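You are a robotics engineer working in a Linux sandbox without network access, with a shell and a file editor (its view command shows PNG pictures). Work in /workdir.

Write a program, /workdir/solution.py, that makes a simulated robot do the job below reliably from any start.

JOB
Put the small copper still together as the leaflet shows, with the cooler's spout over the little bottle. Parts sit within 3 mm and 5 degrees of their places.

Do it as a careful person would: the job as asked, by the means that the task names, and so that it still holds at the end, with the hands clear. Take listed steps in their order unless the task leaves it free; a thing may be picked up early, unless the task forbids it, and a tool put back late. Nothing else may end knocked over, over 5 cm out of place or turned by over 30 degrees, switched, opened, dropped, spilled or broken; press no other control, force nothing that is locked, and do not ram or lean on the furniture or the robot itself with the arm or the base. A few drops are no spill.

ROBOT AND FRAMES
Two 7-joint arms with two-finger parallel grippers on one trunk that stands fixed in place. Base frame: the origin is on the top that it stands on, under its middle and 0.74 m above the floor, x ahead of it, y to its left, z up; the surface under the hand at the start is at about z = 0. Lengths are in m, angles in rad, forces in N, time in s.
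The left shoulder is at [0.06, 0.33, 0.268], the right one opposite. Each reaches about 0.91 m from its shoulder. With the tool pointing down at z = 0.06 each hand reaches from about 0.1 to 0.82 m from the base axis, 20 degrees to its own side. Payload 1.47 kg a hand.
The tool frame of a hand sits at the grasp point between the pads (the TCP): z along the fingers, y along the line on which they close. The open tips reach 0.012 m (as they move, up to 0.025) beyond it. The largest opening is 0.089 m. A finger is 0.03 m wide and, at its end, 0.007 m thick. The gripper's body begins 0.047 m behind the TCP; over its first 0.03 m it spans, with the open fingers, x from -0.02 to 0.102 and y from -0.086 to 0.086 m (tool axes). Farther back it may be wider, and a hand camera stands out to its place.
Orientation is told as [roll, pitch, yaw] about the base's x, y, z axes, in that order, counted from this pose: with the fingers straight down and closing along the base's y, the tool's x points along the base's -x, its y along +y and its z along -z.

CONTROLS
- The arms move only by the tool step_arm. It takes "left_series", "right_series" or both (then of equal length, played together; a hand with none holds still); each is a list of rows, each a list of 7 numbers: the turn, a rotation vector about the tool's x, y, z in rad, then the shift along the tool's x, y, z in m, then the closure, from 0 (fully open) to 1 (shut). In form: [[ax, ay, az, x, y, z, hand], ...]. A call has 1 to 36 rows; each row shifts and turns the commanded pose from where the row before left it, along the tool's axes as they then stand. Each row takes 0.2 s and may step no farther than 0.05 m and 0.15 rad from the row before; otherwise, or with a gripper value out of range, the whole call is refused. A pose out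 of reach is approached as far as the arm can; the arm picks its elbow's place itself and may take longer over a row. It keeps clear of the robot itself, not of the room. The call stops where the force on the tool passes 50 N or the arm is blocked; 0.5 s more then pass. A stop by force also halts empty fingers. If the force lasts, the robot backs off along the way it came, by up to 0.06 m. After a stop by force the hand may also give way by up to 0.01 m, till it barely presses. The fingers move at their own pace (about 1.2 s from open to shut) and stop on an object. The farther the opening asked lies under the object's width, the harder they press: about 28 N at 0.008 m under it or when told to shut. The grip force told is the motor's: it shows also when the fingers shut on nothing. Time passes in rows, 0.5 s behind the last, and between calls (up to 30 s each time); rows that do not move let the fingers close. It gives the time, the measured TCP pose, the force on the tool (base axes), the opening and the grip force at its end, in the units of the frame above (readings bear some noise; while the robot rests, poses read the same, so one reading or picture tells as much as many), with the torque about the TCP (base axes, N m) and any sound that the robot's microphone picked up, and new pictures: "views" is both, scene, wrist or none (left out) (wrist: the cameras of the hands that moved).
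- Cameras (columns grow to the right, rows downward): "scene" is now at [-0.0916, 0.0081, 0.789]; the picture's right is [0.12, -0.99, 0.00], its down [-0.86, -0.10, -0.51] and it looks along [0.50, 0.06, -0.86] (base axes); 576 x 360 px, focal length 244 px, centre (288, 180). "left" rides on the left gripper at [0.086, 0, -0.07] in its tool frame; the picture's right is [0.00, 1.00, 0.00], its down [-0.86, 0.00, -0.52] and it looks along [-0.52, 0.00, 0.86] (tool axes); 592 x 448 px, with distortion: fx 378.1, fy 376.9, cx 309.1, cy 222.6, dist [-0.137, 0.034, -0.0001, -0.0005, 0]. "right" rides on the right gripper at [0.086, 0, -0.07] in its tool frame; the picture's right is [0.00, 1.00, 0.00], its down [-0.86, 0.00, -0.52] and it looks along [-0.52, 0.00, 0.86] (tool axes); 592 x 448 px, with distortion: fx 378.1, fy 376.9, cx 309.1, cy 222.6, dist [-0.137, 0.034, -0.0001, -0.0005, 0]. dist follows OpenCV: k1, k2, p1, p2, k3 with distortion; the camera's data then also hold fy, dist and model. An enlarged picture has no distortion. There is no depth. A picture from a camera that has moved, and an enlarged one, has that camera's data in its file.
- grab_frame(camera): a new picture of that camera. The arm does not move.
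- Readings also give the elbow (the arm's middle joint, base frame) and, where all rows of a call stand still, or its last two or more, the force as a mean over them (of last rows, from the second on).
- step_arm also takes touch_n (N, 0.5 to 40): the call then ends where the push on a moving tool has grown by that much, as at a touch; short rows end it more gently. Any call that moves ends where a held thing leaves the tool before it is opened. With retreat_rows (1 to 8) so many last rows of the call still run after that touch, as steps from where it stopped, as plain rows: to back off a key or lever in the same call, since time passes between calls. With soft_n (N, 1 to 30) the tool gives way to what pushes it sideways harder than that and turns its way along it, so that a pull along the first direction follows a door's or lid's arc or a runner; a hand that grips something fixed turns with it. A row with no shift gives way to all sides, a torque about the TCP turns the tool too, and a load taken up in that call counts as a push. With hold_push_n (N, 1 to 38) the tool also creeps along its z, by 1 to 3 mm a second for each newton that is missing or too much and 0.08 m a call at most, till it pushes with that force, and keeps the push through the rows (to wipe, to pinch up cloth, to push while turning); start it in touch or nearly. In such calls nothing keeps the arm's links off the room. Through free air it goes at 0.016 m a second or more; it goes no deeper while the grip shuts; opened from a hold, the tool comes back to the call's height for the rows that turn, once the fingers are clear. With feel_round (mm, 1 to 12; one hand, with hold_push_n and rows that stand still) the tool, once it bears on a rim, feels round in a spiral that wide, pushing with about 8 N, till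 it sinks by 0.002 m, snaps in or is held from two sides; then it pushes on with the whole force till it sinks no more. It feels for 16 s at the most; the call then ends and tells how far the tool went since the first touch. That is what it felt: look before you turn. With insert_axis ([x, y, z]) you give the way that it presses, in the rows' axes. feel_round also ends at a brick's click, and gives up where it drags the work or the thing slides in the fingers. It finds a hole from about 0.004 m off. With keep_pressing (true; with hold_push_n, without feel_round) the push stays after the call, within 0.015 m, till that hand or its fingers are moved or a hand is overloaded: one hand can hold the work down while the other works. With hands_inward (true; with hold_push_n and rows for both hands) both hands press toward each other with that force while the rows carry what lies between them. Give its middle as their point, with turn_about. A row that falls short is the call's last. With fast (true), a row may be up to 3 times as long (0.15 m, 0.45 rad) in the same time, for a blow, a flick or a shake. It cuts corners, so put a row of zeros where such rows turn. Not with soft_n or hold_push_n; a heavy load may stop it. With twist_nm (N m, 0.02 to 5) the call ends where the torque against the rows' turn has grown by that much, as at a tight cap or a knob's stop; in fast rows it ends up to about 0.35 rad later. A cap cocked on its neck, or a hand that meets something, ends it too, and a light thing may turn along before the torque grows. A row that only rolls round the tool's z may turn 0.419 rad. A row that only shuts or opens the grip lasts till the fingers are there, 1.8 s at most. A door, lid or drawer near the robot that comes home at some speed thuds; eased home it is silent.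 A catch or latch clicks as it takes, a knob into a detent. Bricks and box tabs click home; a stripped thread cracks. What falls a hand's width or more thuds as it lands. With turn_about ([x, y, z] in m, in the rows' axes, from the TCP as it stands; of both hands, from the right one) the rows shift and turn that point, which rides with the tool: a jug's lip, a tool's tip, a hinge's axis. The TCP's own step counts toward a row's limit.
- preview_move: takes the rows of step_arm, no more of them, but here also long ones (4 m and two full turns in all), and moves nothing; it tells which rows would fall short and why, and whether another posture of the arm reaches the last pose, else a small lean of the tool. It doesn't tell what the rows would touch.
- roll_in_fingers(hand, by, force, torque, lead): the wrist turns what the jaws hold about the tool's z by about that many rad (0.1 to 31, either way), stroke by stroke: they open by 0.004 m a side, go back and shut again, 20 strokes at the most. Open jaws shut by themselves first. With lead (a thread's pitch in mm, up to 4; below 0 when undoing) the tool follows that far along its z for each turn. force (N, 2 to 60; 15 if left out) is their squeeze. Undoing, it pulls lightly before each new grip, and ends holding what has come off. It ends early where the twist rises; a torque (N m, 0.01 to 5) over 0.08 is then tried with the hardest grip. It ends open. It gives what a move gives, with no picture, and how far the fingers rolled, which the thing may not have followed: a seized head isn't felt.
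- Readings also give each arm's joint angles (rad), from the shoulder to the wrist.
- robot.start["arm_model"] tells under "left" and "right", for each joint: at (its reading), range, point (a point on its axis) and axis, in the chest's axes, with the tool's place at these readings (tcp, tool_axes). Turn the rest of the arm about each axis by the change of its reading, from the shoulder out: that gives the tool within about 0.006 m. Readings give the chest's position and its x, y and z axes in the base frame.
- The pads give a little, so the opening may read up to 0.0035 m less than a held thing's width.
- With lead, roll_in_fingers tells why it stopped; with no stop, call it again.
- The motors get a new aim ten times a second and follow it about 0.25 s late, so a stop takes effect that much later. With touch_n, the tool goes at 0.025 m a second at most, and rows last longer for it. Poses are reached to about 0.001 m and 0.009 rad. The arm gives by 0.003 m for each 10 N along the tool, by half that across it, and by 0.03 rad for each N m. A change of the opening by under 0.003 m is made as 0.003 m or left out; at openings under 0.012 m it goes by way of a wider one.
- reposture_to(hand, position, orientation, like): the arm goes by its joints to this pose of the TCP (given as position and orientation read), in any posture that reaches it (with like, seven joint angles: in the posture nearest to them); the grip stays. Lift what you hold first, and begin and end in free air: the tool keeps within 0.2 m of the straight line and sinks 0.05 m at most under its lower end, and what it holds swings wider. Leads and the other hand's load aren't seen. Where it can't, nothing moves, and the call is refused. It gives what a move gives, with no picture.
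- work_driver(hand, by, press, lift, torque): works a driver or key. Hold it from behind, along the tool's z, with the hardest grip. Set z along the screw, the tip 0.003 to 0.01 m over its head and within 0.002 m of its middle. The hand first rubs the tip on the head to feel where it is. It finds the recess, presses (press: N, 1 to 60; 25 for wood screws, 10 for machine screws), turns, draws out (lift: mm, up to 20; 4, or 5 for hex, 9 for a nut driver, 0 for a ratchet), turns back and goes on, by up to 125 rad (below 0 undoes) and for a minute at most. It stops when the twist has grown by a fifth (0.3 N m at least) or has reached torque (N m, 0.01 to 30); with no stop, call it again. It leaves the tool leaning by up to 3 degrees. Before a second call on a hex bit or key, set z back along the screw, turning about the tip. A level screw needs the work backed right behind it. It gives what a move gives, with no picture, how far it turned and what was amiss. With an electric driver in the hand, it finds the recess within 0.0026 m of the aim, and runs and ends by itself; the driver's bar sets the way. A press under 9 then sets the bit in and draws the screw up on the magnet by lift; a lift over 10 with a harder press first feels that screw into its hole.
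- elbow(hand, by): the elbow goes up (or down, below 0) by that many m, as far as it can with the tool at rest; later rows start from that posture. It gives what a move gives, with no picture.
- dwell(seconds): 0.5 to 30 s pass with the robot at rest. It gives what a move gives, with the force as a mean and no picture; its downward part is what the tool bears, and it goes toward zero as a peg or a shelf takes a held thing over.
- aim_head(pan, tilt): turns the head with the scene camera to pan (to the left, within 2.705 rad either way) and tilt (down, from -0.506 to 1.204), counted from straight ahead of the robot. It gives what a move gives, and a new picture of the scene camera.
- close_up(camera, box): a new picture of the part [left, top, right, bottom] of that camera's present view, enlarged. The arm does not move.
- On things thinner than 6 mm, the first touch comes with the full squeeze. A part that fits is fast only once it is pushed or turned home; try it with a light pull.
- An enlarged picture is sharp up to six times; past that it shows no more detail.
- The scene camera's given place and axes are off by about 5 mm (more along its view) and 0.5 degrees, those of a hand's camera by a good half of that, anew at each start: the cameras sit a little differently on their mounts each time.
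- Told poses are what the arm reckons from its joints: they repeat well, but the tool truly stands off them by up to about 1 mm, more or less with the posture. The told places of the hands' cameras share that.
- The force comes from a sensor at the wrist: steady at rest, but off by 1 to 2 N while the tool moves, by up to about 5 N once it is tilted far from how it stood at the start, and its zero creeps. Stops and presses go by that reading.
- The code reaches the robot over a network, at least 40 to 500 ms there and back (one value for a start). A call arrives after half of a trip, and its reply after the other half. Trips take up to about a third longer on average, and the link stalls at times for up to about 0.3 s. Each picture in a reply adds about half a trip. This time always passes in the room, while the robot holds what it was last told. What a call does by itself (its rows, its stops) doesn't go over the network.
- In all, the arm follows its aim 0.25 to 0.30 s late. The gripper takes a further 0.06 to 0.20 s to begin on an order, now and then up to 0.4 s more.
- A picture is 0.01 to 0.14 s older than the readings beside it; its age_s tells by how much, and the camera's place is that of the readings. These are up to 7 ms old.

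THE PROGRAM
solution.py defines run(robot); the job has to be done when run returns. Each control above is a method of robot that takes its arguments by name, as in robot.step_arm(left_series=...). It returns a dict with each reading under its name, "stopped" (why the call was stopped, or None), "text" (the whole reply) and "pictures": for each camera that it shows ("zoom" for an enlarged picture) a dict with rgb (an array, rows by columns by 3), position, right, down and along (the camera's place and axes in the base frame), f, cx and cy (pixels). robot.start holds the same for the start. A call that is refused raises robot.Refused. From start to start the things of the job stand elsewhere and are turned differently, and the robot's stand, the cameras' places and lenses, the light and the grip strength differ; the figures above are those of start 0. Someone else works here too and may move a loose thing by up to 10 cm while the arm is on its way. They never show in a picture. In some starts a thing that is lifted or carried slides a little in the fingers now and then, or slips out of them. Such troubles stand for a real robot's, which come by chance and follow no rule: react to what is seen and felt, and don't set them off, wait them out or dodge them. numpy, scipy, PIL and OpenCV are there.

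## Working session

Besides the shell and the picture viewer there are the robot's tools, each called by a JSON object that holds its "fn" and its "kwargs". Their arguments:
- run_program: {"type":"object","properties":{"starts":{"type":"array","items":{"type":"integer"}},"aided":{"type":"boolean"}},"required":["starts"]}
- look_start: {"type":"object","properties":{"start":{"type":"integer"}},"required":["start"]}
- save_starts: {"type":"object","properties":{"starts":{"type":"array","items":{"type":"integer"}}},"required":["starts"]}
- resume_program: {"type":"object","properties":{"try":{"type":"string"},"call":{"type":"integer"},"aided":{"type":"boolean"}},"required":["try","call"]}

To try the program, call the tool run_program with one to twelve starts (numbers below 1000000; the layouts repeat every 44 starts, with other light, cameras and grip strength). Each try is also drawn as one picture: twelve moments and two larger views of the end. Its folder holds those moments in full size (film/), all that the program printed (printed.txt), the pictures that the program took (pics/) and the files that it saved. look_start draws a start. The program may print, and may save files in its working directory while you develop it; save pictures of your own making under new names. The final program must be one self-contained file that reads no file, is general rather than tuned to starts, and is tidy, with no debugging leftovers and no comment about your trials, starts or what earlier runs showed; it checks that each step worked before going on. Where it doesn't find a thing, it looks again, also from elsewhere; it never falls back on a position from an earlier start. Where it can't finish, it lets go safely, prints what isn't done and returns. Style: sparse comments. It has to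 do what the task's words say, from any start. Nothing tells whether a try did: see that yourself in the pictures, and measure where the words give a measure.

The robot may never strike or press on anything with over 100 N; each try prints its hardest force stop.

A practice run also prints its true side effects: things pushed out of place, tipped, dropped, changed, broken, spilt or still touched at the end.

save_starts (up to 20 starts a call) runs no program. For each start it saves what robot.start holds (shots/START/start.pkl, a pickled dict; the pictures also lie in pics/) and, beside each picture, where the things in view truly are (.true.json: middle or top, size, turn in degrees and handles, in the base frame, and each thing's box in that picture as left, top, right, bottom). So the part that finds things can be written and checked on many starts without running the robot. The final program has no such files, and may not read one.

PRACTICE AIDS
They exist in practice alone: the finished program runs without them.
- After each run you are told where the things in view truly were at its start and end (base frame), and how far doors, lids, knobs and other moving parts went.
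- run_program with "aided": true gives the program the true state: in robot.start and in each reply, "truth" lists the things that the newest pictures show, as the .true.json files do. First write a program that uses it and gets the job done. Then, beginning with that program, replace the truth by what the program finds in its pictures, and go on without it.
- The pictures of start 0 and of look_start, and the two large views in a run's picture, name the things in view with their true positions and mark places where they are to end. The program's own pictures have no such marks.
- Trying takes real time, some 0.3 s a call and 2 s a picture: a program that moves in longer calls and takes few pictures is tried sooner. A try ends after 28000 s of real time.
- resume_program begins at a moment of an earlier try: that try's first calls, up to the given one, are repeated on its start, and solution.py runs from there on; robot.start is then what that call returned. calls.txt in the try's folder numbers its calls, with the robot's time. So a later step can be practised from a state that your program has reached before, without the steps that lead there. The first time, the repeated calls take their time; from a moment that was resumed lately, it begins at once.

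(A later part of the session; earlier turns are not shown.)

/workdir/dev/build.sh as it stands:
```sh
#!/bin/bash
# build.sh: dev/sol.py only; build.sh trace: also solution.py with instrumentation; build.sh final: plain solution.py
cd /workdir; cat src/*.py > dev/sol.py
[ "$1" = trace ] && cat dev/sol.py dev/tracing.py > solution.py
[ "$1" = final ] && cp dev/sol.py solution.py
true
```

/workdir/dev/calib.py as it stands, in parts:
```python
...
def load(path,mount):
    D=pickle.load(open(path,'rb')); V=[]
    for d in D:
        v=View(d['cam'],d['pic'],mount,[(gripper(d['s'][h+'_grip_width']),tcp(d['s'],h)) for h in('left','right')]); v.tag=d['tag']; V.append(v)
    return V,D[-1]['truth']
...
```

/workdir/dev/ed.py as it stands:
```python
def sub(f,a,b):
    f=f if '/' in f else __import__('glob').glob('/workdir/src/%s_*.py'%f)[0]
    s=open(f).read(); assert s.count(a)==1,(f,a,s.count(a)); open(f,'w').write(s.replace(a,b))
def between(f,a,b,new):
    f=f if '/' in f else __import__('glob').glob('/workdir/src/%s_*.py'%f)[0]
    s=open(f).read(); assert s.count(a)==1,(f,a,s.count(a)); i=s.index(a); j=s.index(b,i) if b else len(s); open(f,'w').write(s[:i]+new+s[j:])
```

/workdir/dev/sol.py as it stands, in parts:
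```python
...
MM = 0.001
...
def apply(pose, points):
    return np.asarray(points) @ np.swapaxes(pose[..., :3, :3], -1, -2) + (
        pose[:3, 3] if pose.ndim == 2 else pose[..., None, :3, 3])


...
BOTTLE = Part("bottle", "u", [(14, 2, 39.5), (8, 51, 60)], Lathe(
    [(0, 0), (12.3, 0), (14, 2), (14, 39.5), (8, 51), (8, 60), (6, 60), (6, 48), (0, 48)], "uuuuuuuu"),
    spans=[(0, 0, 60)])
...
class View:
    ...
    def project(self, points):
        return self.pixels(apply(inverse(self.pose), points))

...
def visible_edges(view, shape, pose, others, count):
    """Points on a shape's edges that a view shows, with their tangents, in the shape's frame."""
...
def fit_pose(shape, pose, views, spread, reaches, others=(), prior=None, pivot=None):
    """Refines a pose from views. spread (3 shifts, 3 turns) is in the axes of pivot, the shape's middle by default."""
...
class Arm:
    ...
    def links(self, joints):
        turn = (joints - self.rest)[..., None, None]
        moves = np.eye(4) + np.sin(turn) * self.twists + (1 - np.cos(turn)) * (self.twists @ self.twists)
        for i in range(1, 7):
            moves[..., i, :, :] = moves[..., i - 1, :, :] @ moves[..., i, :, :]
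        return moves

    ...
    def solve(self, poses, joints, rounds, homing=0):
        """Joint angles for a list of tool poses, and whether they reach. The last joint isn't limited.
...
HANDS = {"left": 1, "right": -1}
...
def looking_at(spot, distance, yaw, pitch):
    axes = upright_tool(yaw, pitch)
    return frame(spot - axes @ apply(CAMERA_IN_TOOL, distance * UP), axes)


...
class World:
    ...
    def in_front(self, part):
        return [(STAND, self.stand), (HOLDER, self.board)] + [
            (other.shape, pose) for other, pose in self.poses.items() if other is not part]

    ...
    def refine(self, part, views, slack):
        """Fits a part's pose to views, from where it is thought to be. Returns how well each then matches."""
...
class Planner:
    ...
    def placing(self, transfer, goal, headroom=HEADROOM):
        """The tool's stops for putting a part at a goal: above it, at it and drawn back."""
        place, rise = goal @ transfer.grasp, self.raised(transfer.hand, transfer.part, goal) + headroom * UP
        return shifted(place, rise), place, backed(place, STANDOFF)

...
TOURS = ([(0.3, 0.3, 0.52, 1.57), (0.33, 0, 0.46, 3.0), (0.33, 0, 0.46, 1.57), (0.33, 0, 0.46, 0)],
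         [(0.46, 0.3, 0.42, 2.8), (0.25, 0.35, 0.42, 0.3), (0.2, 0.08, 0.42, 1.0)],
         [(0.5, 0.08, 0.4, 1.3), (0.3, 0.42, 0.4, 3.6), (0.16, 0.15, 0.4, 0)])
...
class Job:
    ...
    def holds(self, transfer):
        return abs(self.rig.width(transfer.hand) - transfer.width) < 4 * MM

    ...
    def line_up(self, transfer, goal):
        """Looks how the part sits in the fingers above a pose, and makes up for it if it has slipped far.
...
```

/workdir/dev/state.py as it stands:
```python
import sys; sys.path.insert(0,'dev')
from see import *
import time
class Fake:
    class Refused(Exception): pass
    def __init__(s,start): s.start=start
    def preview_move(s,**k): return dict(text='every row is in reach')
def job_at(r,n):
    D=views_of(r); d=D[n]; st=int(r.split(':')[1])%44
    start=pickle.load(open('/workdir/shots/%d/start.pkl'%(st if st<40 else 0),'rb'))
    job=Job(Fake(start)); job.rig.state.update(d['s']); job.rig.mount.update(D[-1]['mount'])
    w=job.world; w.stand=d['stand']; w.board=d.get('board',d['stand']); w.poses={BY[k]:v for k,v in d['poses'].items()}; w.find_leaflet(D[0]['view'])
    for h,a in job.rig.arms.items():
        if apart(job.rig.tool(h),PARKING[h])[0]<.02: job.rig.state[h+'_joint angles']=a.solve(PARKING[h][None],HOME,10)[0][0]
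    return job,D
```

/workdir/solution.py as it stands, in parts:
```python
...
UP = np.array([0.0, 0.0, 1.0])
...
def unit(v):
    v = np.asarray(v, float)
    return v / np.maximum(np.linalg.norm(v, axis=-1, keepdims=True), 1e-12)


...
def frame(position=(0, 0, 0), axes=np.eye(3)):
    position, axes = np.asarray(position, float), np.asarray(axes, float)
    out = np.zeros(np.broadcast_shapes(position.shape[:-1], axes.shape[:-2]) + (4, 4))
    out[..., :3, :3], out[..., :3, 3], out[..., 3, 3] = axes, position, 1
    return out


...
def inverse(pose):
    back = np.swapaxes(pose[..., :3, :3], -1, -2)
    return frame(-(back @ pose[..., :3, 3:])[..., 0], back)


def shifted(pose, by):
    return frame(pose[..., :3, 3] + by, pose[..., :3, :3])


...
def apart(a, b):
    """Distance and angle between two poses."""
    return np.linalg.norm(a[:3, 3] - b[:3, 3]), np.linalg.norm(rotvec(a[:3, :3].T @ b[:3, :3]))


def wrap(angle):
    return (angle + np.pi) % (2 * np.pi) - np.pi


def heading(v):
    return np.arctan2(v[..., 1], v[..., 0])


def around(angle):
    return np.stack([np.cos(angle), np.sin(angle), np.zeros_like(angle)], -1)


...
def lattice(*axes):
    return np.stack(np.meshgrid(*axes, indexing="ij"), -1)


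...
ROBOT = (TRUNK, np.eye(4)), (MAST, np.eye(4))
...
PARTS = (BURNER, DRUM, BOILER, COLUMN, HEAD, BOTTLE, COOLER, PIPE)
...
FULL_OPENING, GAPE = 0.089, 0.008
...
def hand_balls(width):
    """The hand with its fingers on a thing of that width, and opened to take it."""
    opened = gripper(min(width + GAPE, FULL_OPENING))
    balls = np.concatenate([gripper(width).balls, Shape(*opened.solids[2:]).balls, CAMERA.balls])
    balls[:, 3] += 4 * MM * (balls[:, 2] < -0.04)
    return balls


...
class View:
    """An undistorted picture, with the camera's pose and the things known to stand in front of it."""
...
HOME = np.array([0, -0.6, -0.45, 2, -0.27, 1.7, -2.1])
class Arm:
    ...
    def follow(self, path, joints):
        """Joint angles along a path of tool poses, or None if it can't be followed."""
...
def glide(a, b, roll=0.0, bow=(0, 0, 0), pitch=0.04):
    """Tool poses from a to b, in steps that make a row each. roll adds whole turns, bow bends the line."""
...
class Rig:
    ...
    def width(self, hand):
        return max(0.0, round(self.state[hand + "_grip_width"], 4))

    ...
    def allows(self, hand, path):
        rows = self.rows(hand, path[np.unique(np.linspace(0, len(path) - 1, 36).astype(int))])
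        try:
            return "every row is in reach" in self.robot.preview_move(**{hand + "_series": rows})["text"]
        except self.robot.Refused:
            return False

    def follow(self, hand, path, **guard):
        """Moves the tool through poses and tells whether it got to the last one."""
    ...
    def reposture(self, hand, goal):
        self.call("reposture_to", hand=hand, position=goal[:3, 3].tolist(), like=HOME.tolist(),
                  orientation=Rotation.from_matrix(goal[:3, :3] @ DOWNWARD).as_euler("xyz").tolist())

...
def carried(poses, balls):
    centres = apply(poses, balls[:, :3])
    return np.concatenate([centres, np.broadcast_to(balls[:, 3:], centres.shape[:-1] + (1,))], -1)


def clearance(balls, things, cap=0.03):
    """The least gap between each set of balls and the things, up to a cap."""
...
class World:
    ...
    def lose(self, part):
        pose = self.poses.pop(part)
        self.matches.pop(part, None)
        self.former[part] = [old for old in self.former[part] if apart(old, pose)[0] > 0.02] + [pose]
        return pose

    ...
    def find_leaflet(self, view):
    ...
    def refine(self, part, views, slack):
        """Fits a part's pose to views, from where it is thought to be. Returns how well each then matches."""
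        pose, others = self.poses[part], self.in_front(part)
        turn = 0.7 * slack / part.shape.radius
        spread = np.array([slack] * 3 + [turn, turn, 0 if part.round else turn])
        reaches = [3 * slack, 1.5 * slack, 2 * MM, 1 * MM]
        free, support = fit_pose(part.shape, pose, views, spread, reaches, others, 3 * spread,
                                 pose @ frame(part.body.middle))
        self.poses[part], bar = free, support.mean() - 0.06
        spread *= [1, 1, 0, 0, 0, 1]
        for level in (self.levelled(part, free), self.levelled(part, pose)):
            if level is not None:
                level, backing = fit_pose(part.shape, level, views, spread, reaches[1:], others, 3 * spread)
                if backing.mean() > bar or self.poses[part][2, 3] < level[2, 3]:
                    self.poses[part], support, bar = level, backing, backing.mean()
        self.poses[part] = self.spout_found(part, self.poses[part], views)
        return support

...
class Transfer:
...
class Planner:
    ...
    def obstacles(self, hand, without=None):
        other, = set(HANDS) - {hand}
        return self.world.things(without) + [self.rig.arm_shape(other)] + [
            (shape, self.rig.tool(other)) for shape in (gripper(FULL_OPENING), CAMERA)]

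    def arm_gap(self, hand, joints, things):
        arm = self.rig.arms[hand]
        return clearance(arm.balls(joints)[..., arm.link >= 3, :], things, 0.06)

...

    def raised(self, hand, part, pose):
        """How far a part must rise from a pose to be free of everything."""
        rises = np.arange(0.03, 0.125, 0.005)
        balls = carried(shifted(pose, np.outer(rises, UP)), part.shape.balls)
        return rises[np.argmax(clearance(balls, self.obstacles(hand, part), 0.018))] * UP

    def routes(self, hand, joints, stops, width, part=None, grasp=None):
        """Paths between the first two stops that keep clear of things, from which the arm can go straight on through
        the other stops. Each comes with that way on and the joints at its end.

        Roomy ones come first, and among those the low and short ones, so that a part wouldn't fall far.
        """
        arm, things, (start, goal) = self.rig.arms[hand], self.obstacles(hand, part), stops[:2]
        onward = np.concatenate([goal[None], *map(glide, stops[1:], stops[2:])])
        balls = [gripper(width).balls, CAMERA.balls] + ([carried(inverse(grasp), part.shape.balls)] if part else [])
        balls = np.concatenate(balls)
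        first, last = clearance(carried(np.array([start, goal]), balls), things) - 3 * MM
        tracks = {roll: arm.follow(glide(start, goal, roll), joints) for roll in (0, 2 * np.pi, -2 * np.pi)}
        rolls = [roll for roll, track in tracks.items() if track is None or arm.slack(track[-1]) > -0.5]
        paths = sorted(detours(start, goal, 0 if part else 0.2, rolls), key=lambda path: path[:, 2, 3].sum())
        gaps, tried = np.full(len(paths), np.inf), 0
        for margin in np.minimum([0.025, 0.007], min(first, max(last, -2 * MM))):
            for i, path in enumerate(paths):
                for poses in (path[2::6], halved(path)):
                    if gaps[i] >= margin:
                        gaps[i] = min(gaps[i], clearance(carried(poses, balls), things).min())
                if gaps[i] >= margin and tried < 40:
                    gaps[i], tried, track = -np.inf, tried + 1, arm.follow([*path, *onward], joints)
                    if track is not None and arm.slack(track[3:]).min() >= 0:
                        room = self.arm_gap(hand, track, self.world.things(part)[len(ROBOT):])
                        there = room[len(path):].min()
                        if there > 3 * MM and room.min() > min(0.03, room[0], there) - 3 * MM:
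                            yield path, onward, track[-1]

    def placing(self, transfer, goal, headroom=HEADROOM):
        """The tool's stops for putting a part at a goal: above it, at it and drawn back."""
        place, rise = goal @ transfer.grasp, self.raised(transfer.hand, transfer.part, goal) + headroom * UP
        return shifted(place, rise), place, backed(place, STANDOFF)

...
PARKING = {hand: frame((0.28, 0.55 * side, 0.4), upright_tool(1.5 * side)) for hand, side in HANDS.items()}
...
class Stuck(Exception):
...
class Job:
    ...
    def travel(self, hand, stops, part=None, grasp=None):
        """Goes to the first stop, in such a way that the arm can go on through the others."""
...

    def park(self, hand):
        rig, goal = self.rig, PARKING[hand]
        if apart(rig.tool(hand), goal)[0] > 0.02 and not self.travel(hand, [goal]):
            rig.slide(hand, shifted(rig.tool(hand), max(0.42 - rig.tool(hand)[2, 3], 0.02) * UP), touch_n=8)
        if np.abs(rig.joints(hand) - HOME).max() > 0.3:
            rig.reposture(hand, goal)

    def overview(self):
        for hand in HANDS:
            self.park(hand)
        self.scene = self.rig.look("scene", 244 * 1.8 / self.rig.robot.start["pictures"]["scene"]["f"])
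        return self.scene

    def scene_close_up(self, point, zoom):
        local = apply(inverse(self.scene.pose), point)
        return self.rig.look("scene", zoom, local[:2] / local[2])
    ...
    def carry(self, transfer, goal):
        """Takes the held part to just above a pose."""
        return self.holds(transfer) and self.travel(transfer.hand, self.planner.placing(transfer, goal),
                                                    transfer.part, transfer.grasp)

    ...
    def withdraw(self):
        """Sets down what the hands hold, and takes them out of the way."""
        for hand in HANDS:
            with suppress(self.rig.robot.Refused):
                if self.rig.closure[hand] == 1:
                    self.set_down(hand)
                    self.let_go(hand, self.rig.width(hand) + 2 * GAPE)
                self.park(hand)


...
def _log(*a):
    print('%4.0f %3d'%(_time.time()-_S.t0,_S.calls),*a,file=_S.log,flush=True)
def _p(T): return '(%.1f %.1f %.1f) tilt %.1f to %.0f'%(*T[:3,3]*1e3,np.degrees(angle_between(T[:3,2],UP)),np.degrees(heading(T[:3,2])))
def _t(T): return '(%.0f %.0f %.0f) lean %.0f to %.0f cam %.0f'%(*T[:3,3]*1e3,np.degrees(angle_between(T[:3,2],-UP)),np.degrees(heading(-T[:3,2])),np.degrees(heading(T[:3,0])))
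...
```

```bash
cd /workdir && cat dev/see.py && cat > dev/t1.py <<'E'
import sys; sys.path.insert(0,'dev')
from state import *
job,D=job_at('029:56',76); w=job.world
views=[D[i]['view'] for i in (76,77,78)]
pose=w.poses[BOTTLE]; others=w.in_front(BOTTLE)
print(pose[:3,3]*1e3, D[76]['truth']['little bottle']['centre'])
spread=np.array([1.5,1.5,0,0,0,0])*MM
lv,b=fit_pose(BOTTLE.shape,pose,views,spread,[2.2*MM,2*MM,MM],others,3*spread); print('level',lv[:3,3]*1e3,b)
s=w.refine(BOTTLE,views,1.5*MM); fr=w.poses[BOTTLE]; print(fr[:3,3]*1e3,s)
tiles=[]
for v in (views[0],views[2]):
  for P in (None,lv,fr):
    c=v.project(apply(pose,BOTTLE.shape.middle)); k=5
    x0,y0=(c-40).astype(int); im=cv2.resize(v.rgb[y0:y0+80,x0:x0+80],None,fx=k,fy=k,interpolation=cv2.INTER_CUBIC)
    if P is not None:
        pts,_=visible_edges(v,BOTTLE.shape,P,others,300)
        for p in v.project(apply(P,pts)): cv2.circle(im,((p-[x0,y0]+.5)*k).astype(int),1,(255,0,0),-1)
    tiles.append(im)
cv2.imwrite('/tmp/a.png',np.vstack([np.hstack(tiles[:3]),np.hstack(tiles[3:])])[...,::-1])
E
export OMP_NUM_THREADS=1 OPENBLAS_NUM_THREADS=1; python3 dev/t1.py
```

```text
import sys,glob; sys.path.insert(0,'dev')
from calib import *
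BY={p.name:p for p in PARTS}
np.set_printoptions(precision=1,suppress=True,linewidth=170)
def rundir(r): return r if '/' in r else glob.glob('/workdir/runs/'+r.replace(':','_start')+('' if ':' in r else '_*'))[0]
def views_of(r):
    D=pickle.load(open(rundir(r)+'/views.pkl','rb')); last=D[-1]['mount']={c:m if isinstance(m,tuple) else (np.zeros(3),m) for c,m in D[-1]['mount'].items()}
    for d in D:
        pic=dict(d['pic'],rgb=cv2.imdecode(d['pic']['rgb'],1)); s=d['s']
        masks=[(gripper(max(0,round(s[h+'_grip_width'],4)),1),tcp(s,h)) for h in HANDS]+[(CAMERA,tcp(s,h)) for h in HANDS if h!=d['cam']]
        d['view']=View(d['cam'],pic,last,masks); d['tool']=shifted(tcp(s,d['cam']),last[d['cam']][0]) if d['cam']!='scene' else None
    return D
def show(d,crop=True,overlay=True):
    v=d['view']; items={BY[n]:p for n,p in d['poses'].items()}; focus=None
    for f in d['fits']: items[BY[f[1]]]=f[3]; focus=(BY[f[1]],f[3])
    it=[(p.shape,x) for p,x in items.items()]+([(STAND,d['stand'])] if d['stand'] is not None else [])
    k=2 if crop and focus else 1
    im=draw(v,it if overlay else [],scale=k)
    if crop and focus:
        c=apply(focus[1],focus[0].shape.middle); u=v.project(c)*k; r=int(k*1.35*focus[0].shape.radius*v.f/np.linalg.norm(c-v.eye))
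        im=np.pad(im,((2*r,2*r),(2*r,2*r),(0,0)))[int(u[1])+r:int(u[1])+3*r,int(u[0])+r:int(u[0])+3*r]
    return im
if __name__=='__main__':
    D=views_of(sys.argv[1]); a=[x for x in sys.argv[2:] if x[0]!='-']; o=[x for x in sys.argv[2:] if x[0]=='-']
    ims=[show(D[int(n)],'-w' not in o,'-r' not in o) for n in a]; c=min(len(ims),3 if len(ims)!=4 else 2)
    mont(ims,c,'/tmp/a.png',{1:900,2:600,3:460}[c],a)
[268.8  44.6  24. ] [0.268, 0.046, 0.054]
level [267.1  44.5  24. ] [0.5 0.  0.6]
[267.2  44.6  27.4] [0.6 0.  0.7]
```

View /tmp/a.png

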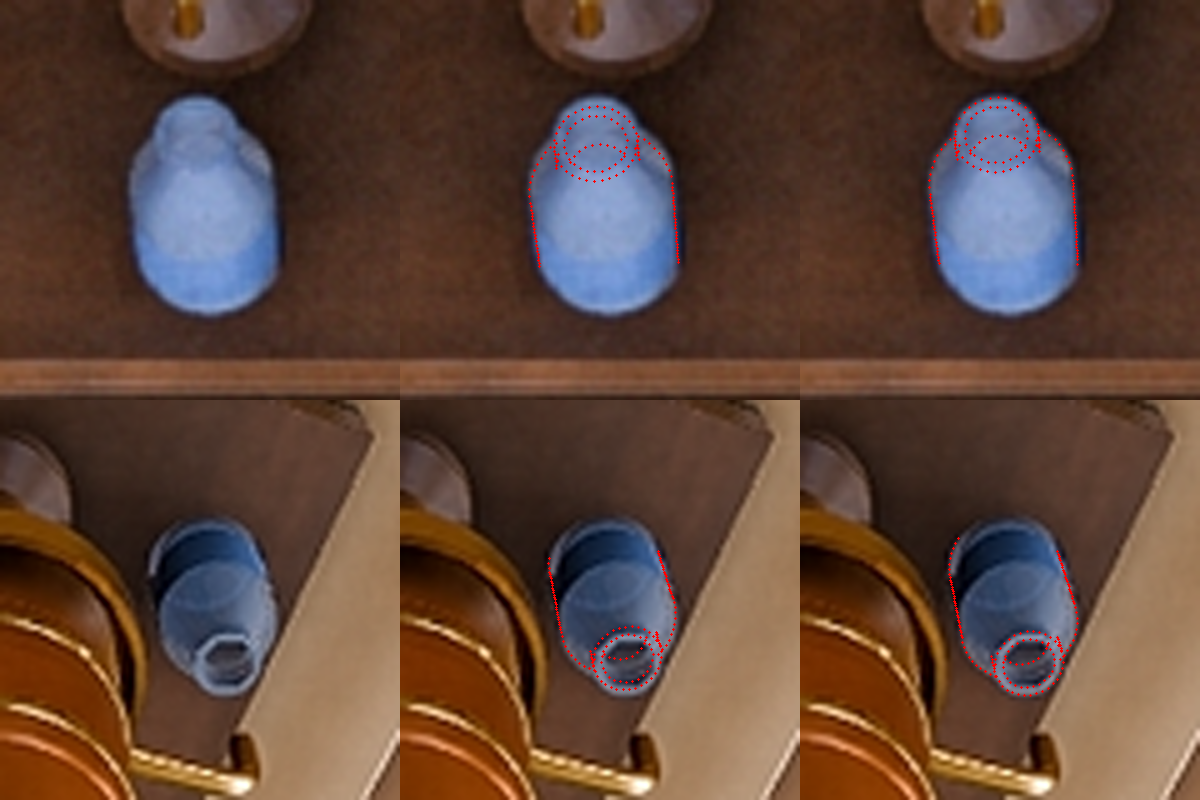

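```bash
cd /workdir && sed -n '278,300p' runs/029_start56/log.txt | cut -c1-200; python3 dev/see.py 029:56 79 80 81 82 83 84 -w -r
```

```text
1404 250 PLAN bottle 10s r w16 c2.9 pick (255 44 97) lean 30 to -179 cam 180 place (256 44 94) lean 30 to 180 cam 180
1406 251     grip r 24 ->24.2 F [0.  0.  0.3]
1414 252     go r 23  (218 44 162) lean 30 to -179 cam 180 off [ 2.1 -0.2  1.3] mm [-0.1 -0.1 -0.1] deg F [0.9 0.8 0.7] w24.2 
1415 253   refine #79 bottle sup 0.69 0.55 (268.2 45.8 24.0) tilt 0.0 to 126 moved [ 1.   1.2 -3.4] mm [-0.4 -0.1 -0. ] deg  |err [ 0.2 -0.2  0. ] tilt 0 yaw -21.0
1417 254     grip r 36 ->35.9 F [0.9 0.8 0.7]
1418 255     go r 1  (224 46 150) lean 30 to 180 cam 180 off [ 0.2  0.4 -0.1] mm [-0.1 -0.1 -0.1] deg F [0.8 1.  0.6] w35.9 
1422 256     go r 2 {'touch_n': 5} (256 46 94) lean 30 to 180 cam 180 off [ 0.1  0.1 -0.4] mm [-0.1 -0.1 -0.1] deg F [0.7 1.2 0.9] w35.9 
1425 257     grip r 0 ->16.0 F [-0.3  0.   3.3]
1427 258     go r 1  (256 46 124) lean 30 to 180 cam 180 off [ 0.2 -0.9 -1. ] mm [ 0.1  0.1 -0.1] deg F [0.7 0.9 0. ] w16.0 
1437 259     go r 14  (256 44 149) lean 30 to 180 cam 180 off [-0.2  0.4  0.2] mm [ 0.1 -0.  -0.2] deg F [ 0.7  0.9 -0.2] w16.0 
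1441 261   gauge #80 bottle sup 0.51 in tool [ 0.1 -0.4  0.1] mm [-0.1 -0.5  0. ] deg  |err [-1.2  0.2  0.1] tilt 0 yaw -21.0
1441 261   seat [-0.1  0.6  0. ] mm [0. 0. 0.] deg
1446 262     go r 1  (257 45 149) lean 30 to 180 cam -180 off [ 0.4  0.1 -0.1] mm [0.3 0.1 0.4] deg F [ 0.7  0.8 -0.2] w16.0 
1451 263     go r 1 {'touch_n': 5} (257 45 113) lean 30 to 180 cam -180 off [-0.5 -0.  -0.2] mm [-0.4 -0.  -0.2] deg F [0.8 1.1 0.6] w16.0 
1460 264       STOP step_arm stopped in row 15 (right hand): TOUCH
1460 264     go r 17 {'touch_n': 4} (257 45 88) lean 30 to 180 cam -180 off [ 0.5 -0.6  6.6] mm [ 0.2 -0.   0.3] deg F [0.6 0.9 1.1] w16.0 SHORT
1460 264   lower 0.6 [ 0.5 -0.6  0.6] mm [ 0.2 -0.   0.3] deg F [0.6 0.9 1.1]
1463 265     grip r 36 ->35.9 F [0.7 0.9 0.6]
1467 266     go r 2 {'touch_n': 12} (220 44 160) lean 30 to -179 cam -180 off [0.1 0.2 0.5] mm [0. 0. 0.] deg F [0.6 0.9 0.4] w35.9 
1477 268     go r 23  (280 -550 400) lean 0 to -180 cam 94 off [-2.1  0.6  0.8] mm [-0.2  0.2 -0.2] deg F [-0.1  0.   0.5] w35.9 
1478 269   refine #82 bottle sup 0.53 0.55 (270.4 44.3 24.0) tilt 0.0 to 4 moved [ 1.7 -0.1 -0.6] mm [-0.2  0.  -0. ] deg  |err [ 0.4 -0.7  0. ] tilt 0 yaw -21.0
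1478 269 PUT bottle True misfit 0.71 [2.1 0.1 0. ] mm [ 0.  -0.   0.3] deg
1486 271     go l 13  (300 254 419) lean 14 to 90 cam -90 off [ 0.1 -0.2 -0.2] mm [-0.1 -0.2 -0. ] deg F [ 0.4 -0.1 -0.3] w38.2 
```

View /tmp/a.png

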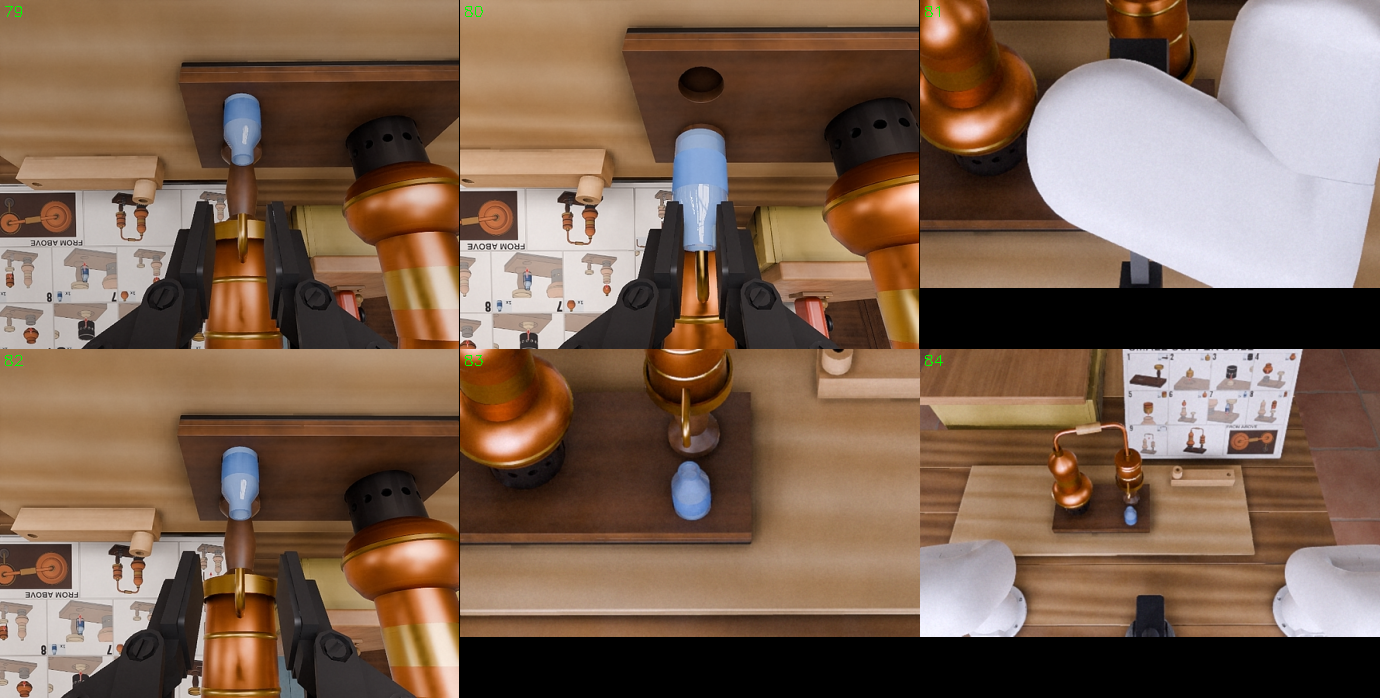

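```bash
cd /workdir; cat dev/ed.py; awk 'NR>=222 && NR<=262' runs/029_start88/calls.txt | cut -c1-150; grep -n "reposture" runs/029_start88/calls.txt | head -20
```

```text
def sub(f,a,b):
    f=f if '/' in f else __import__('glob').glob('/workdir/src/%s_*.py'%f)[0]
    s=open(f).read(); assert s.count(a)==1,(f,a,s.count(a)); open(f,'w').write(s.replace(a,b))
def between(f,a,b,new):
    f=f if '/' in f else __import__('glob').glob('/workdir/src/%s_*.py'%f)[0]
    s=open(f).read(); assert s.count(a)==1,(f,a,s.count(a)); i=s.index(a); j=s.index(b,i) if b else len(s); open(f,'w').write(s[:i]+new+s[j:])
222 493.2 s preview_move
223 494.6 s step_arm
224 501.2 s step_arm
225 501.2 s close_up
226 502.3 s step_arm
227 503.1 s step_arm
228 506.4 s step_arm
229 507.6 s step_arm
230 508.5 s step_arm
231 509.0 s preview_move
232 516.9 s step_arm
233 520.3 s step_arm
234 521.2 s step_arm
235 521.4 s preview_move
236 529.3 s step_arm
237 532.4 s step_arm
238 532.5 s close_up
239 532.7 s close_up
240 534.2 s step_arm
241 535.1 s step_arm
242 542.9 s step_arm
243 544.2 s step_arm
244 545.2 s step_arm
245 548.9 s step_arm
246 549.0 s close_up
247 549.4 s preview_move
248 549.5 s preview_move
249 549.6 s preview_move
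250 549.8 s preview_move
251 552.2 s step_arm
252 555.7 s reposture_to
253 555.8 s close_up
254 556.1 s close_up
255 557.3 s aim_head
256 557.4 s close_up
257 560.4 s preview_move
258 563.9 s step_arm
259 564.0 s close_up
260 564.2 s preview_move
261 568.1 s step_arm
262 568.2 s close_up
4:4 6.8 s reposture_to
7:7 12.7 s reposture_to
23:23 40.5 s reposture_to
38:38 63.5 s reposture_to
63:63 147.6 s reposture_to
114:114 251.3 s reposture_to
144:144 341.6 s reposture_to
169:169 385.7 s reposture_to
194:194 429.6 s reposture_to
252:252 555.7 s reposture_to
271:271 582.9 s reposture_to
286:286 605.9 s reposture_to
322:322 721.8 s reposture_to
335:335 752.2 s reposture_to
358:358 812.5 s reposture_to
373:373 835.9 s reposture_to
408:408 921.6 s reposture_to
421:421 951.6 s reposture_to
444:444 1002.3 s reposture_to
459:459 1025.1 s reposture_to
```

```bash
cd /workdir && python3 - <<'E'
import sys; sys.path.insert(0,'dev')
from ed import *
sub('g','''        self.poses[part], bar = free, support.mean() - 0.06
''','''        self.poses[part], bar = free, 0.7 * support.mean()
''')
between('h','''    def raised(self, hand, part, pose):''','''    def routes(''','''    def raised(self, hand, part, pose, headroom=0):
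        """How far a part must rise from a pose to be free of everything, and some headroom if there's space for it."""
        rises, things = np.arange(0.03, 0.125, 0.005), self.obstacles(hand, part)
        free, higher = (clearance(carried(shifted(pose, np.outer(rises + more, UP)), part.shape.balls), things, 0.018)
                        for more in (0, headroom))
        return (rises + headroom * (higher > 6 * MM))[free.argmax()] * UP

    def ways_out(self, hand, goal):
        """Short straight paths that keep clear of things and lead up or toward a goal, the best first."""
        arm, tool, joints = self.rig.arms[hand], self.rig.tool(hand), self.rig.joints(hand)
        things, balls = self.obstacles(hand), hand_balls(self.rig.width(hand))
        ends = shifted(tool, 0.07 * lattice([0, -1, 1], [0, -1, 1], [0, 1]).reshape(-1, 3))
        costs = np.linalg.norm((ends[:, :3, 3] - goal) * [1, 1, 3], axis=-1)
        for end in ends[np.argsort(costs)[:np.sum(costs < costs[0])]]:
            path = np.array([tool, *glide(tool, end, pitch=0.015)])
            track = arm.follow(path, joints)
            if track is not None and all(gaps.min() > min(gaps[0], 0.025) - 3 * MM for gaps in (
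                    clearance(carried(path, balls), things), self.arm_gap(hand, track, things[len(ROBOT):]))):
                yield path[1:]

''')
sub('h','''self.raised(transfer.hand, transfer.part, goal) + headroom * UP''','''self.raised(transfer.hand, transfer.part, goal, headroom)''')
between('i','''    def park(self, hand):''','''    def overview(''','''    def park(self, hand):
        """Takes a hand out of the way, bit by bit if there is no route. Its posture is reset only high above things."""
        rig, goal = self.rig, PARKING[hand]
        for _ in range(12):
            if apart(rig.tool(hand), goal)[0] < 0.02 or self.travel(hand, [goal]):
                break
            paths = self.planner.ways_out(hand, goal[:3, 3] + 0.05 * UP)
            if not any(rig.allows(hand, path) and rig.follow(hand, path, touch_n=8) for path in paths):
                break
        if rig.tool(hand)[2, 3] < goal[2, 3] - 0.02:
            raise Stuck("the %s arm has no safe way out" % hand)
        if np.abs(rig.joints(hand) - HOME).max() > 0.3:
            rig.reposture(hand, goal)

''')
sub('i','''            with suppress(self.rig.robot.Refused):''','''            with suppress(Stuck, self.rig.robot.Refused):''')
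E
cat > dev/exp_head.py <<'E'

def _restore(robot,rundir,n):
    job=Job(robot); D=_pickle.load(open(rundir+'/views.pkl','rb')); d=D[n]; w=job.world
    job.rig.mount.update(d['mount']); w.stand=d['stand']; w.board=d['board']; by={p.name:p for p in PARTS}
    w.poses={by[k]:v for k,v in d['poses'].items()}
    w.find_leaflet(View('scene',dict(D[0]['pic'],rgb=cv2.imdecode(D[0]['pic']['rgb'],1)),d['mount']))
    return job,D
E
cat > /tmp/exp.py <<'E'
def _run(robot):
    _log(robot.start['text'])
    job,D=_restore(robot,'/workdir/runs/029_start88',54)
    job.rig.closure['left']=1-0.036/FULL_OPENING; job.rig.closure['right']=1-0.078/FULL_OPENING
    job.park('left'); job.overview()
E
echo 0 > dev/resume.txt; bash dev/build.sh trace; cat dev/exp_head.py /tmp/exp.py >> solution.py; python3 -c "
import pickle;s=pickle.load(open('/workdir/shots/0/start.pkl','rb'));import numpy as np;print(np.round(s['arm_model']['left']['range'],2).tolist())"
```

```text
[[-3.05, 3.05], [-2.02, 2.06], [-3.05, 3.05], [-0.05, 3.16], [-3.05, 3.05], [-1.66, 3.11], [-3.05, 3.05]]
```

{"fn": "resume_program", "kwargs": {"try": "029_start88", "call": 246, "aided": true}}

```text
start 88: the program ran to its end; ended at 570 s after 10 calls; force stops 0; side effects: none; picture: runs/030_start88/film.png
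truly, at the start (base frame, m): spirit burner middle [0.528, 0.315, 0.017], turned 97.0 degrees; fire drum middle [0.223, 0.342, 0.035], turned 36.0 degrees; copper boiler middle [0.512, 0.156, 0.048], turned -85.0 degrees; brass lavender column middle [0.477, 0.056, 0.038], turned 112.0 degrees; copper onion head middle [0.328, -0.201, 0.049], turned 138.0 degrees; little bottle middle [0.2, -0.256, 0.014], turned 87.0 degrees; copper cooler middle [0.313, -0.3, 0.06], turned -90.0 degrees; swan neck pipe middle [0.44, -0.235, 0.061], turned -90.0 degrees; still leaflet middle [0.619, -0.303, 0.133], turned -88.0 degrees; still stand middle [0.355, 0.015, 0.072], turned -90.0 degrees; still board middle [0.365, 0.015, 0.032], turned -90.0 degrees
truly, at the end (base frame, m): spirit burner middle [0.36, 0.075, 0.04], turned 152.0 degrees; fire drum middle [0.36, 0.075, 0.052], turned -96.0 degrees; copper boiler middle [0.361, 0.074, 0.112], turned -72.0 degrees; brass lavender column middle [0.361, 0.075, 0.168], turned 114.0 degrees; copper onion head middle [0.361, 0.074, 0.219], turned 145.0 degrees; little bottle middle [0.2, -0.257, 0.014], turned 88.0 degrees; copper cooler middle [0.313, -0.3, 0.06], turned -90.0 degrees; swan neck pipe middle [0.44, -0.235, 0.061], turned -90.0 degrees
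truly, parts that move: fruit cabinet fifth third drawer slides from 0 (shut) to 296 (open) mm: 0 at the start, 0 to 0 on the way, 0 at the end
```

```bash
cd /workdir && cut -c1-260 runs/030_start88/log.txt | tail -22; ls runs/029_start88/ runs/029_start88/pics | head -12
```

```text
   0   0 0.88 times; it has an f, cx and cy of its own
   8   0     preview refused l at (240 -232 200) lean 22 to 135 cam -178 of 29 left hand would fall short: row 3 (row 3: the arm would meet the other arm; short by 0.027 m and 0.0 rad; another posture of the arm reaches the last pose)
   8   0     preview refused l at (240 -232 200) lean 22 to 135 cam -178 of 30 left hand would fall short: row 3 (row 3: the arm would meet the other arm; short by 0.027 m and 0.0 rad; another posture of the arm reaches the last pose)
   9   0     preview refused l at (240 -232 200) lean 22 to 135 cam -178 of 31 left hand would fall short: row ..7 (row 3: the arm would meet the other arm; short by 0.027 m and 0.0 rad; another posture of the arm reaches the last pose)
  10   0     preview refused l at (240 -232 200) lean 22 to 135 cam -178 of 32 left hand would fall short: row 3 (row 3: the arm would meet the other arm; short by 0.027 m and 0.0 rad; another posture of the arm reaches the last pose)
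  10   0   TRAVEL FAILED left (280 550 400) lean 0 to -180 cam -94 [ 0.3  0.9  1.3  2.  -1.4  1.1 -0.9]
  15   1     go l 9 {'touch_n': 8} (251 -162 172) lean 22 to 135 cam -178 off [-0.3  1.   0.6] mm [-0.1 -0.  -0. ] deg F [ 2.   1.4 -0.6] w35.2 
  21   2     go l 26  (280 550 400) lean 0 to -180 cam -94 off [-1.3 -1.   1.5] mm [ 0.1  0.2 -0.1] deg F [-0.1 -0.2  0.1] w35.2 
  21   2     reposture left [-1.7  1.5  2.7  1.9 -0.9  2.6 -1.1]
  27   4 end t 570.0
runs/029_start88/:
calls.txt
film
film.png
log.txt
pics
printed.txt
solution.py
views.pkl

runs/029_start88/pics:
000_left.json
```

```bash
cd /workdir && cat > /tmp/exp.py <<'E'
def _run(robot):
    _log(robot_text[0])
    job,D=_restore(robot,'/workdir/runs/029_start88',51); rig,w=job.rig,job.world
    rig.closure['left']=1; rig.closure['right']=1-0.078/FULL_OPENING
    pose=[f for f in D[51]['fits'] if f[1]=='bottle'][0][3]; w.lose(BOTTLE)
    def T(p,lean,to,cam):
        z=-(np.sin(np.radians(lean))*around(np.radians(to))+np.cos(np.radians(lean))*UP)
        xs=[unit(np.cross(np.cross(z,around(a)),z)) for a in np.radians(np.arange(0,360,.5))]
        x=min(xs,key=lambda x:abs(wrap(heading(x)-np.radians(cam)))); return frame(np.array(p)*MM,np.column_stack([x,np.cross(z,x),z]))
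    grasp=inverse(pose)@T((200,-252,33),22,133,-178); goal=frame((T((305,287,41),75,60,-120)@inverse(grasp))[:3,3],(T((305,287,41),75,60,-120)@inverse(grasp))[:3,:3])
    _log(_p(goal),rig.joints('left'),_t(rig.tool('left')))
    tr=Transfer(BOTTLE,'left',grasp,0.028,goal,0)
    _log('carry',job.carry(tr,goal),rig.joints('left'))
_r2=run; robot_text=[]
def run(robot): robot_text.append(robot.start['text']); _r2(robot)
E
bash dev/build.sh trace; cat dev/exp_head.py /tmp/exp.py >> solution.py
```

```text
(no output)
```

{"fn": "resume_program", "kwargs": {"try": "029_start88", "call": 233, "aided": true}}

```text
start 88: the program ran to its end; ended at 539 s after 5 calls; force stops 0; side effects: al bottle is still touched; picture: runs/031_start88/film.png
truly, at the start (base frame, m): spirit burner middle [0.528, 0.315, 0.017], turned 97.0 degrees; fire drum middle [0.223, 0.342, 0.035], turned 36.0 degrees; copper boiler middle [0.512, 0.156, 0.048], turned -85.0 degrees; brass lavender column middle [0.477, 0.056, 0.038], turned 112.0 degrees; copper onion head middle [0.328, -0.201, 0.049], turned 138.0 degrees; little bottle middle [0.2, -0.256, 0.014], turned 87.0 degrees; copper cooler middle [0.313, -0.3, 0.06], turned -90.0 degrees; swan neck pipe middle [0.44, -0.235, 0.061], turned -90.0 degrees; still leaflet middle [0.619, -0.303, 0.133], turned -88.0 degrees; still stand middle [0.355, 0.015, 0.072], turned -90.0 degrees; still board middle [0.365, 0.015, 0.032], turned -90.0 degrees
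truly, at the end (base frame, m): spirit burner middle [0.36, 0.075, 0.04], turned 152.0 degrees; fire drum middle [0.36, 0.075, 0.052], turned -96.0 degrees; copper boiler middle [0.361, 0.074, 0.112], turned -72.0 degrees; brass lavender column middle [0.361, 0.075, 0.168], turned 114.0 degrees; copper onion head middle [0.361, 0.074, 0.219], turned 145.0 degrees; little bottle middle [0.295, 0.27, 0.097], turned -147.0 degrees; copper cooler middle [0.313, -0.3, 0.06], turned -90.0 degrees; swan neck pipe middle [0.44, -0.235, 0.061], turned -90.0 degrees; still stand middle [0.355, 0.015, 0.072], turned -90.0 degrees; still board middle [0.365, 0.015, 0.032], turned -90.0 degrees
truly, parts that move: fruit cabinet fifth third drawer slides from 0 (shut) to 296 (open) mm: 0 at the start, 0 to 0 on the way, 0 at the end
```

```bash
cd /workdir && cut -c1-330 runs/031_start88/log.txt | tail -32
```

```text
   0   0 t: 520.3
left_position: [0.2033, 0.0223, 0.1078]
left_orientation: [-0.614, 0.459, 0.37]
left_wrist_force: [0.3, 2.4, 0.7]
left_torque: [-0.14, 0.01, 0.01]
left_grip_width: 0.0272
left_finger_force: 27.3
left_joint angles: [-1.192, 1.169, 1.457, 2.932, -1.524, 0.408, -0.956]
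left_elbow: [0.2091, 0.5629, 0.3771]
left hand out of reach, approached as far as the arm can: row 8 (row 8: the arm would meet the robot's body; short by 0.008 m and 0.035 rad)
right_position: [0.28, -0.5497, 0.4]
right_orientation: [0.003, -0.005, -1.501]
right_wrist_force: [0.1, 0.0, 0.5]
right_torque: [-0.02, 0.02, 0.0]
right_grip_width: 0.0776
right_finger_force: 0.1
right_joint angles: [-0.012, -0.639, -0.485, 2.026, -0.286, 1.688, -2.089]
right_elbow: [-0.0779, -0.353, 0.5311]
left joints allow a turn about the tool's z of: [2.094, -1.047]
chest position: [-0.0, 0.0001, 0.2681]
chest axes: [[1.0, 0.0, 0.0], [0.0, 1.0, 0.0], [0.0, 0.0, 1.0]]
head pan, tilt: [0.002, 1.052]
   4   0 (295.0 269.5 11.7) tilt 0.2 to 78 [-1.2  1.2  1.5  2.9 -1.5  0.4 -1. ] (203 22 108) lean 43 to 79 cam -159
  11   0     preview refused l at (216 55 108) lean 47 to 76 cam -157 of 13 left hand would fall short: row ..10 (row 3: the arm would meet the robot's body; short by 0.036 m and 0.122 rad; another posture of the arm reaches the last pose)
  11   0     preview refused l at (203 22 141) lean 43 to 79 cam -159 of 14 left hand would fall short: row ..10 (row 1: the arm would meet the robot's body; short by 0.033 m and 0.0 rad; another posture of the arm reaches the last pose)
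  33   2     go l 64  (305 287 96) lean 75 to 60 cam -120 off [ 0.1 -0.7  0.6] mm [-0.  -0.1 -0. ] deg F [0.4 2.9 1.7] w27.2 
  33   2 carry True [-1.9  1.7  1.3  2.3 -0.5  1.6 -1.7]
  33   2 end t 539.4
```

```bash
cd /workdir && python3 - <<'E'
import sys; sys.path.insert(0,'dev')
from ed import *
between('i','''    def carry(self, transfer, goal):''','''    def line_up(''','''    def carry(self, transfer, goal):
        """Takes the held part to just above a pose, by a second route if the arm falls short on the first."""
        stops = self.planner.placing(transfer, goal)
        return any(self.holds(transfer) and self.travel(transfer.hand, stops, transfer.part, transfer.grasp)
                   for _ in range(2))

''')
E
bash dev/build.sh; cat > dev/t1.py <<'E'
import sys; sys.path.insert(0,'dev')
from state import *
np.set_printoptions(precision=2,suppress=True,linewidth=170)
job,D=job_at('029:88',55); 
for mid in (0.015,0.165):
 for hand,side in HANDS.items():
  arm=job.rig.arms[hand]
  for last in [(0.16,0.15,0.4,0),(0.16,0.17,0.4,2.3),(0.16,0.17,0.4,1.8),(0.16,0.15,0.4,2.8)]:
    j=arm.solve(PARKING[hand][None],HOME,10)[0][0]; T=PARKING[hand]
    for x,y,d,yaw in [*TOURS[2][:2],last]:
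        P=looking_at([x,side*y+mid*(1-y/0.45),0.01],d,side*yaw,0.25)
        r=next(job.planner.routes(hand,j,[T,P],0.06),None)
        if r is None: print('none'); break
        j=r[2]; T=P
    print(mid,hand,last,T[:3,3],j,apply(arm.links(j)[2],arm.points[3]))
E
export OMP_NUM_THREADS=1 OPENBLAS_NUM_THREADS=1; python3 dev/t1.py
```

```text
0.015 left (0.16, 0.15, 0.4, 0) [0.11 0.16 0.3 ] [-0.98 -1.71  0.49  2.35  0.52  2.59  2.5 ] [-0.09  0.07  0.27]
0.015 left (0.16, 0.17, 0.4, 2.3) [0.19 0.14 0.3 ] [ 0.4  -1.23  0.31  2.67  0.37  1.44 -0.3 ] [-0.18  0.42  0.41]
0.015 left (0.16, 0.17, 0.4, 1.8) [0.17 0.13 0.3 ] [ 0.57 -1.17  0.21  2.66  0.35  1.45 -0.68] [-0.16  0.46  0.43]
0.015 left (0.16, 0.15, 0.4, 2.8) [0.21 0.14 0.3 ] [ 0.27 -1.23  0.43  2.63  0.38  1.45  0.14] [-0.2   0.38  0.41]
0.015 right (0.16, 0.15, 0.4, 0) [ 0.11 -0.14  0.3 ] [-0.95 -1.71  0.51  2.32  0.59  2.61  2.59] [-0.09 -0.07  0.27]
0.015 right (0.16, 0.17, 0.4, 2.3) [ 0.19 -0.12  0.3 ] [ 0.42 -1.17  0.35  2.64  0.39  1.4  -0.26] [-0.18 -0.42  0.43]
0.015 right (0.16, 0.17, 0.4, 1.8) [ 0.17 -0.11  0.3 ] [ 0.59 -1.12  0.25  2.64  0.37  1.4  -0.64] [-0.15 -0.45  0.44]
0.015 right (0.16, 0.15, 0.4, 2.8) [ 0.21 -0.12  0.3 ] [ 0.25 -1.19  0.49  2.6   0.42  1.42  0.16] [-0.19 -0.37  0.42]
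none
0.165 left (0.16, 0.15, 0.4, 0) [0.34 0.45 0.3 ] [-0.37 -0.81 -0.02  2.56 -0.04  1.15  0.08] [-0.1   0.27  0.51]
0.165 left (0.16, 0.17, 0.4, 2.3) [0.19 0.24 0.3 ] [ 0.26 -1.43  0.08  2.73  0.21  1.62 -0.53] [-0.21  0.4   0.36]
0.165 left (0.16, 0.17, 0.4, 1.8) [0.17 0.22 0.3 ] [ 0.42 -1.4   0.    2.71  0.2   1.67 -0.88] [-0.19  0.45  0.37]
0.165 left (0.16, 0.15, 0.4, 2.8) [0.21 0.24 0.3 ] [ 0.13 -1.44  0.19  2.73  0.22  1.6  -0.13] [-0.22  0.36  0.36]
0.165 right (0.16, 0.15, 0.4, 0) [ 0.11 -0.04  0.3 ] [-0.93 -1.71  0.58  2.13  0.97  2.71  2.98] [-0.09 -0.07  0.27]
0.165 right (0.16, 0.17, 0.4, 2.3) [ 0.19 -0.03  0.3 ] [ 0.47 -0.87  0.53  2.49  0.42  1.21 -0.06] [-0.13 -0.39  0.49]
0.165 right (0.16, 0.17, 0.4, 1.8) [ 0.17 -0.02  0.3 ] [ 0.65 -0.8   0.4   2.49  0.41  1.19 -0.48] [-0.09 -0.42  0.51]
0.165 right (0.16, 0.15, 0.4, 2.8) [ 0.21 -0.02  0.3 ] [ 0.26 -0.88  0.71  2.41  0.43  1.26  0.39] [-0.14 -0.35  0.48]
```

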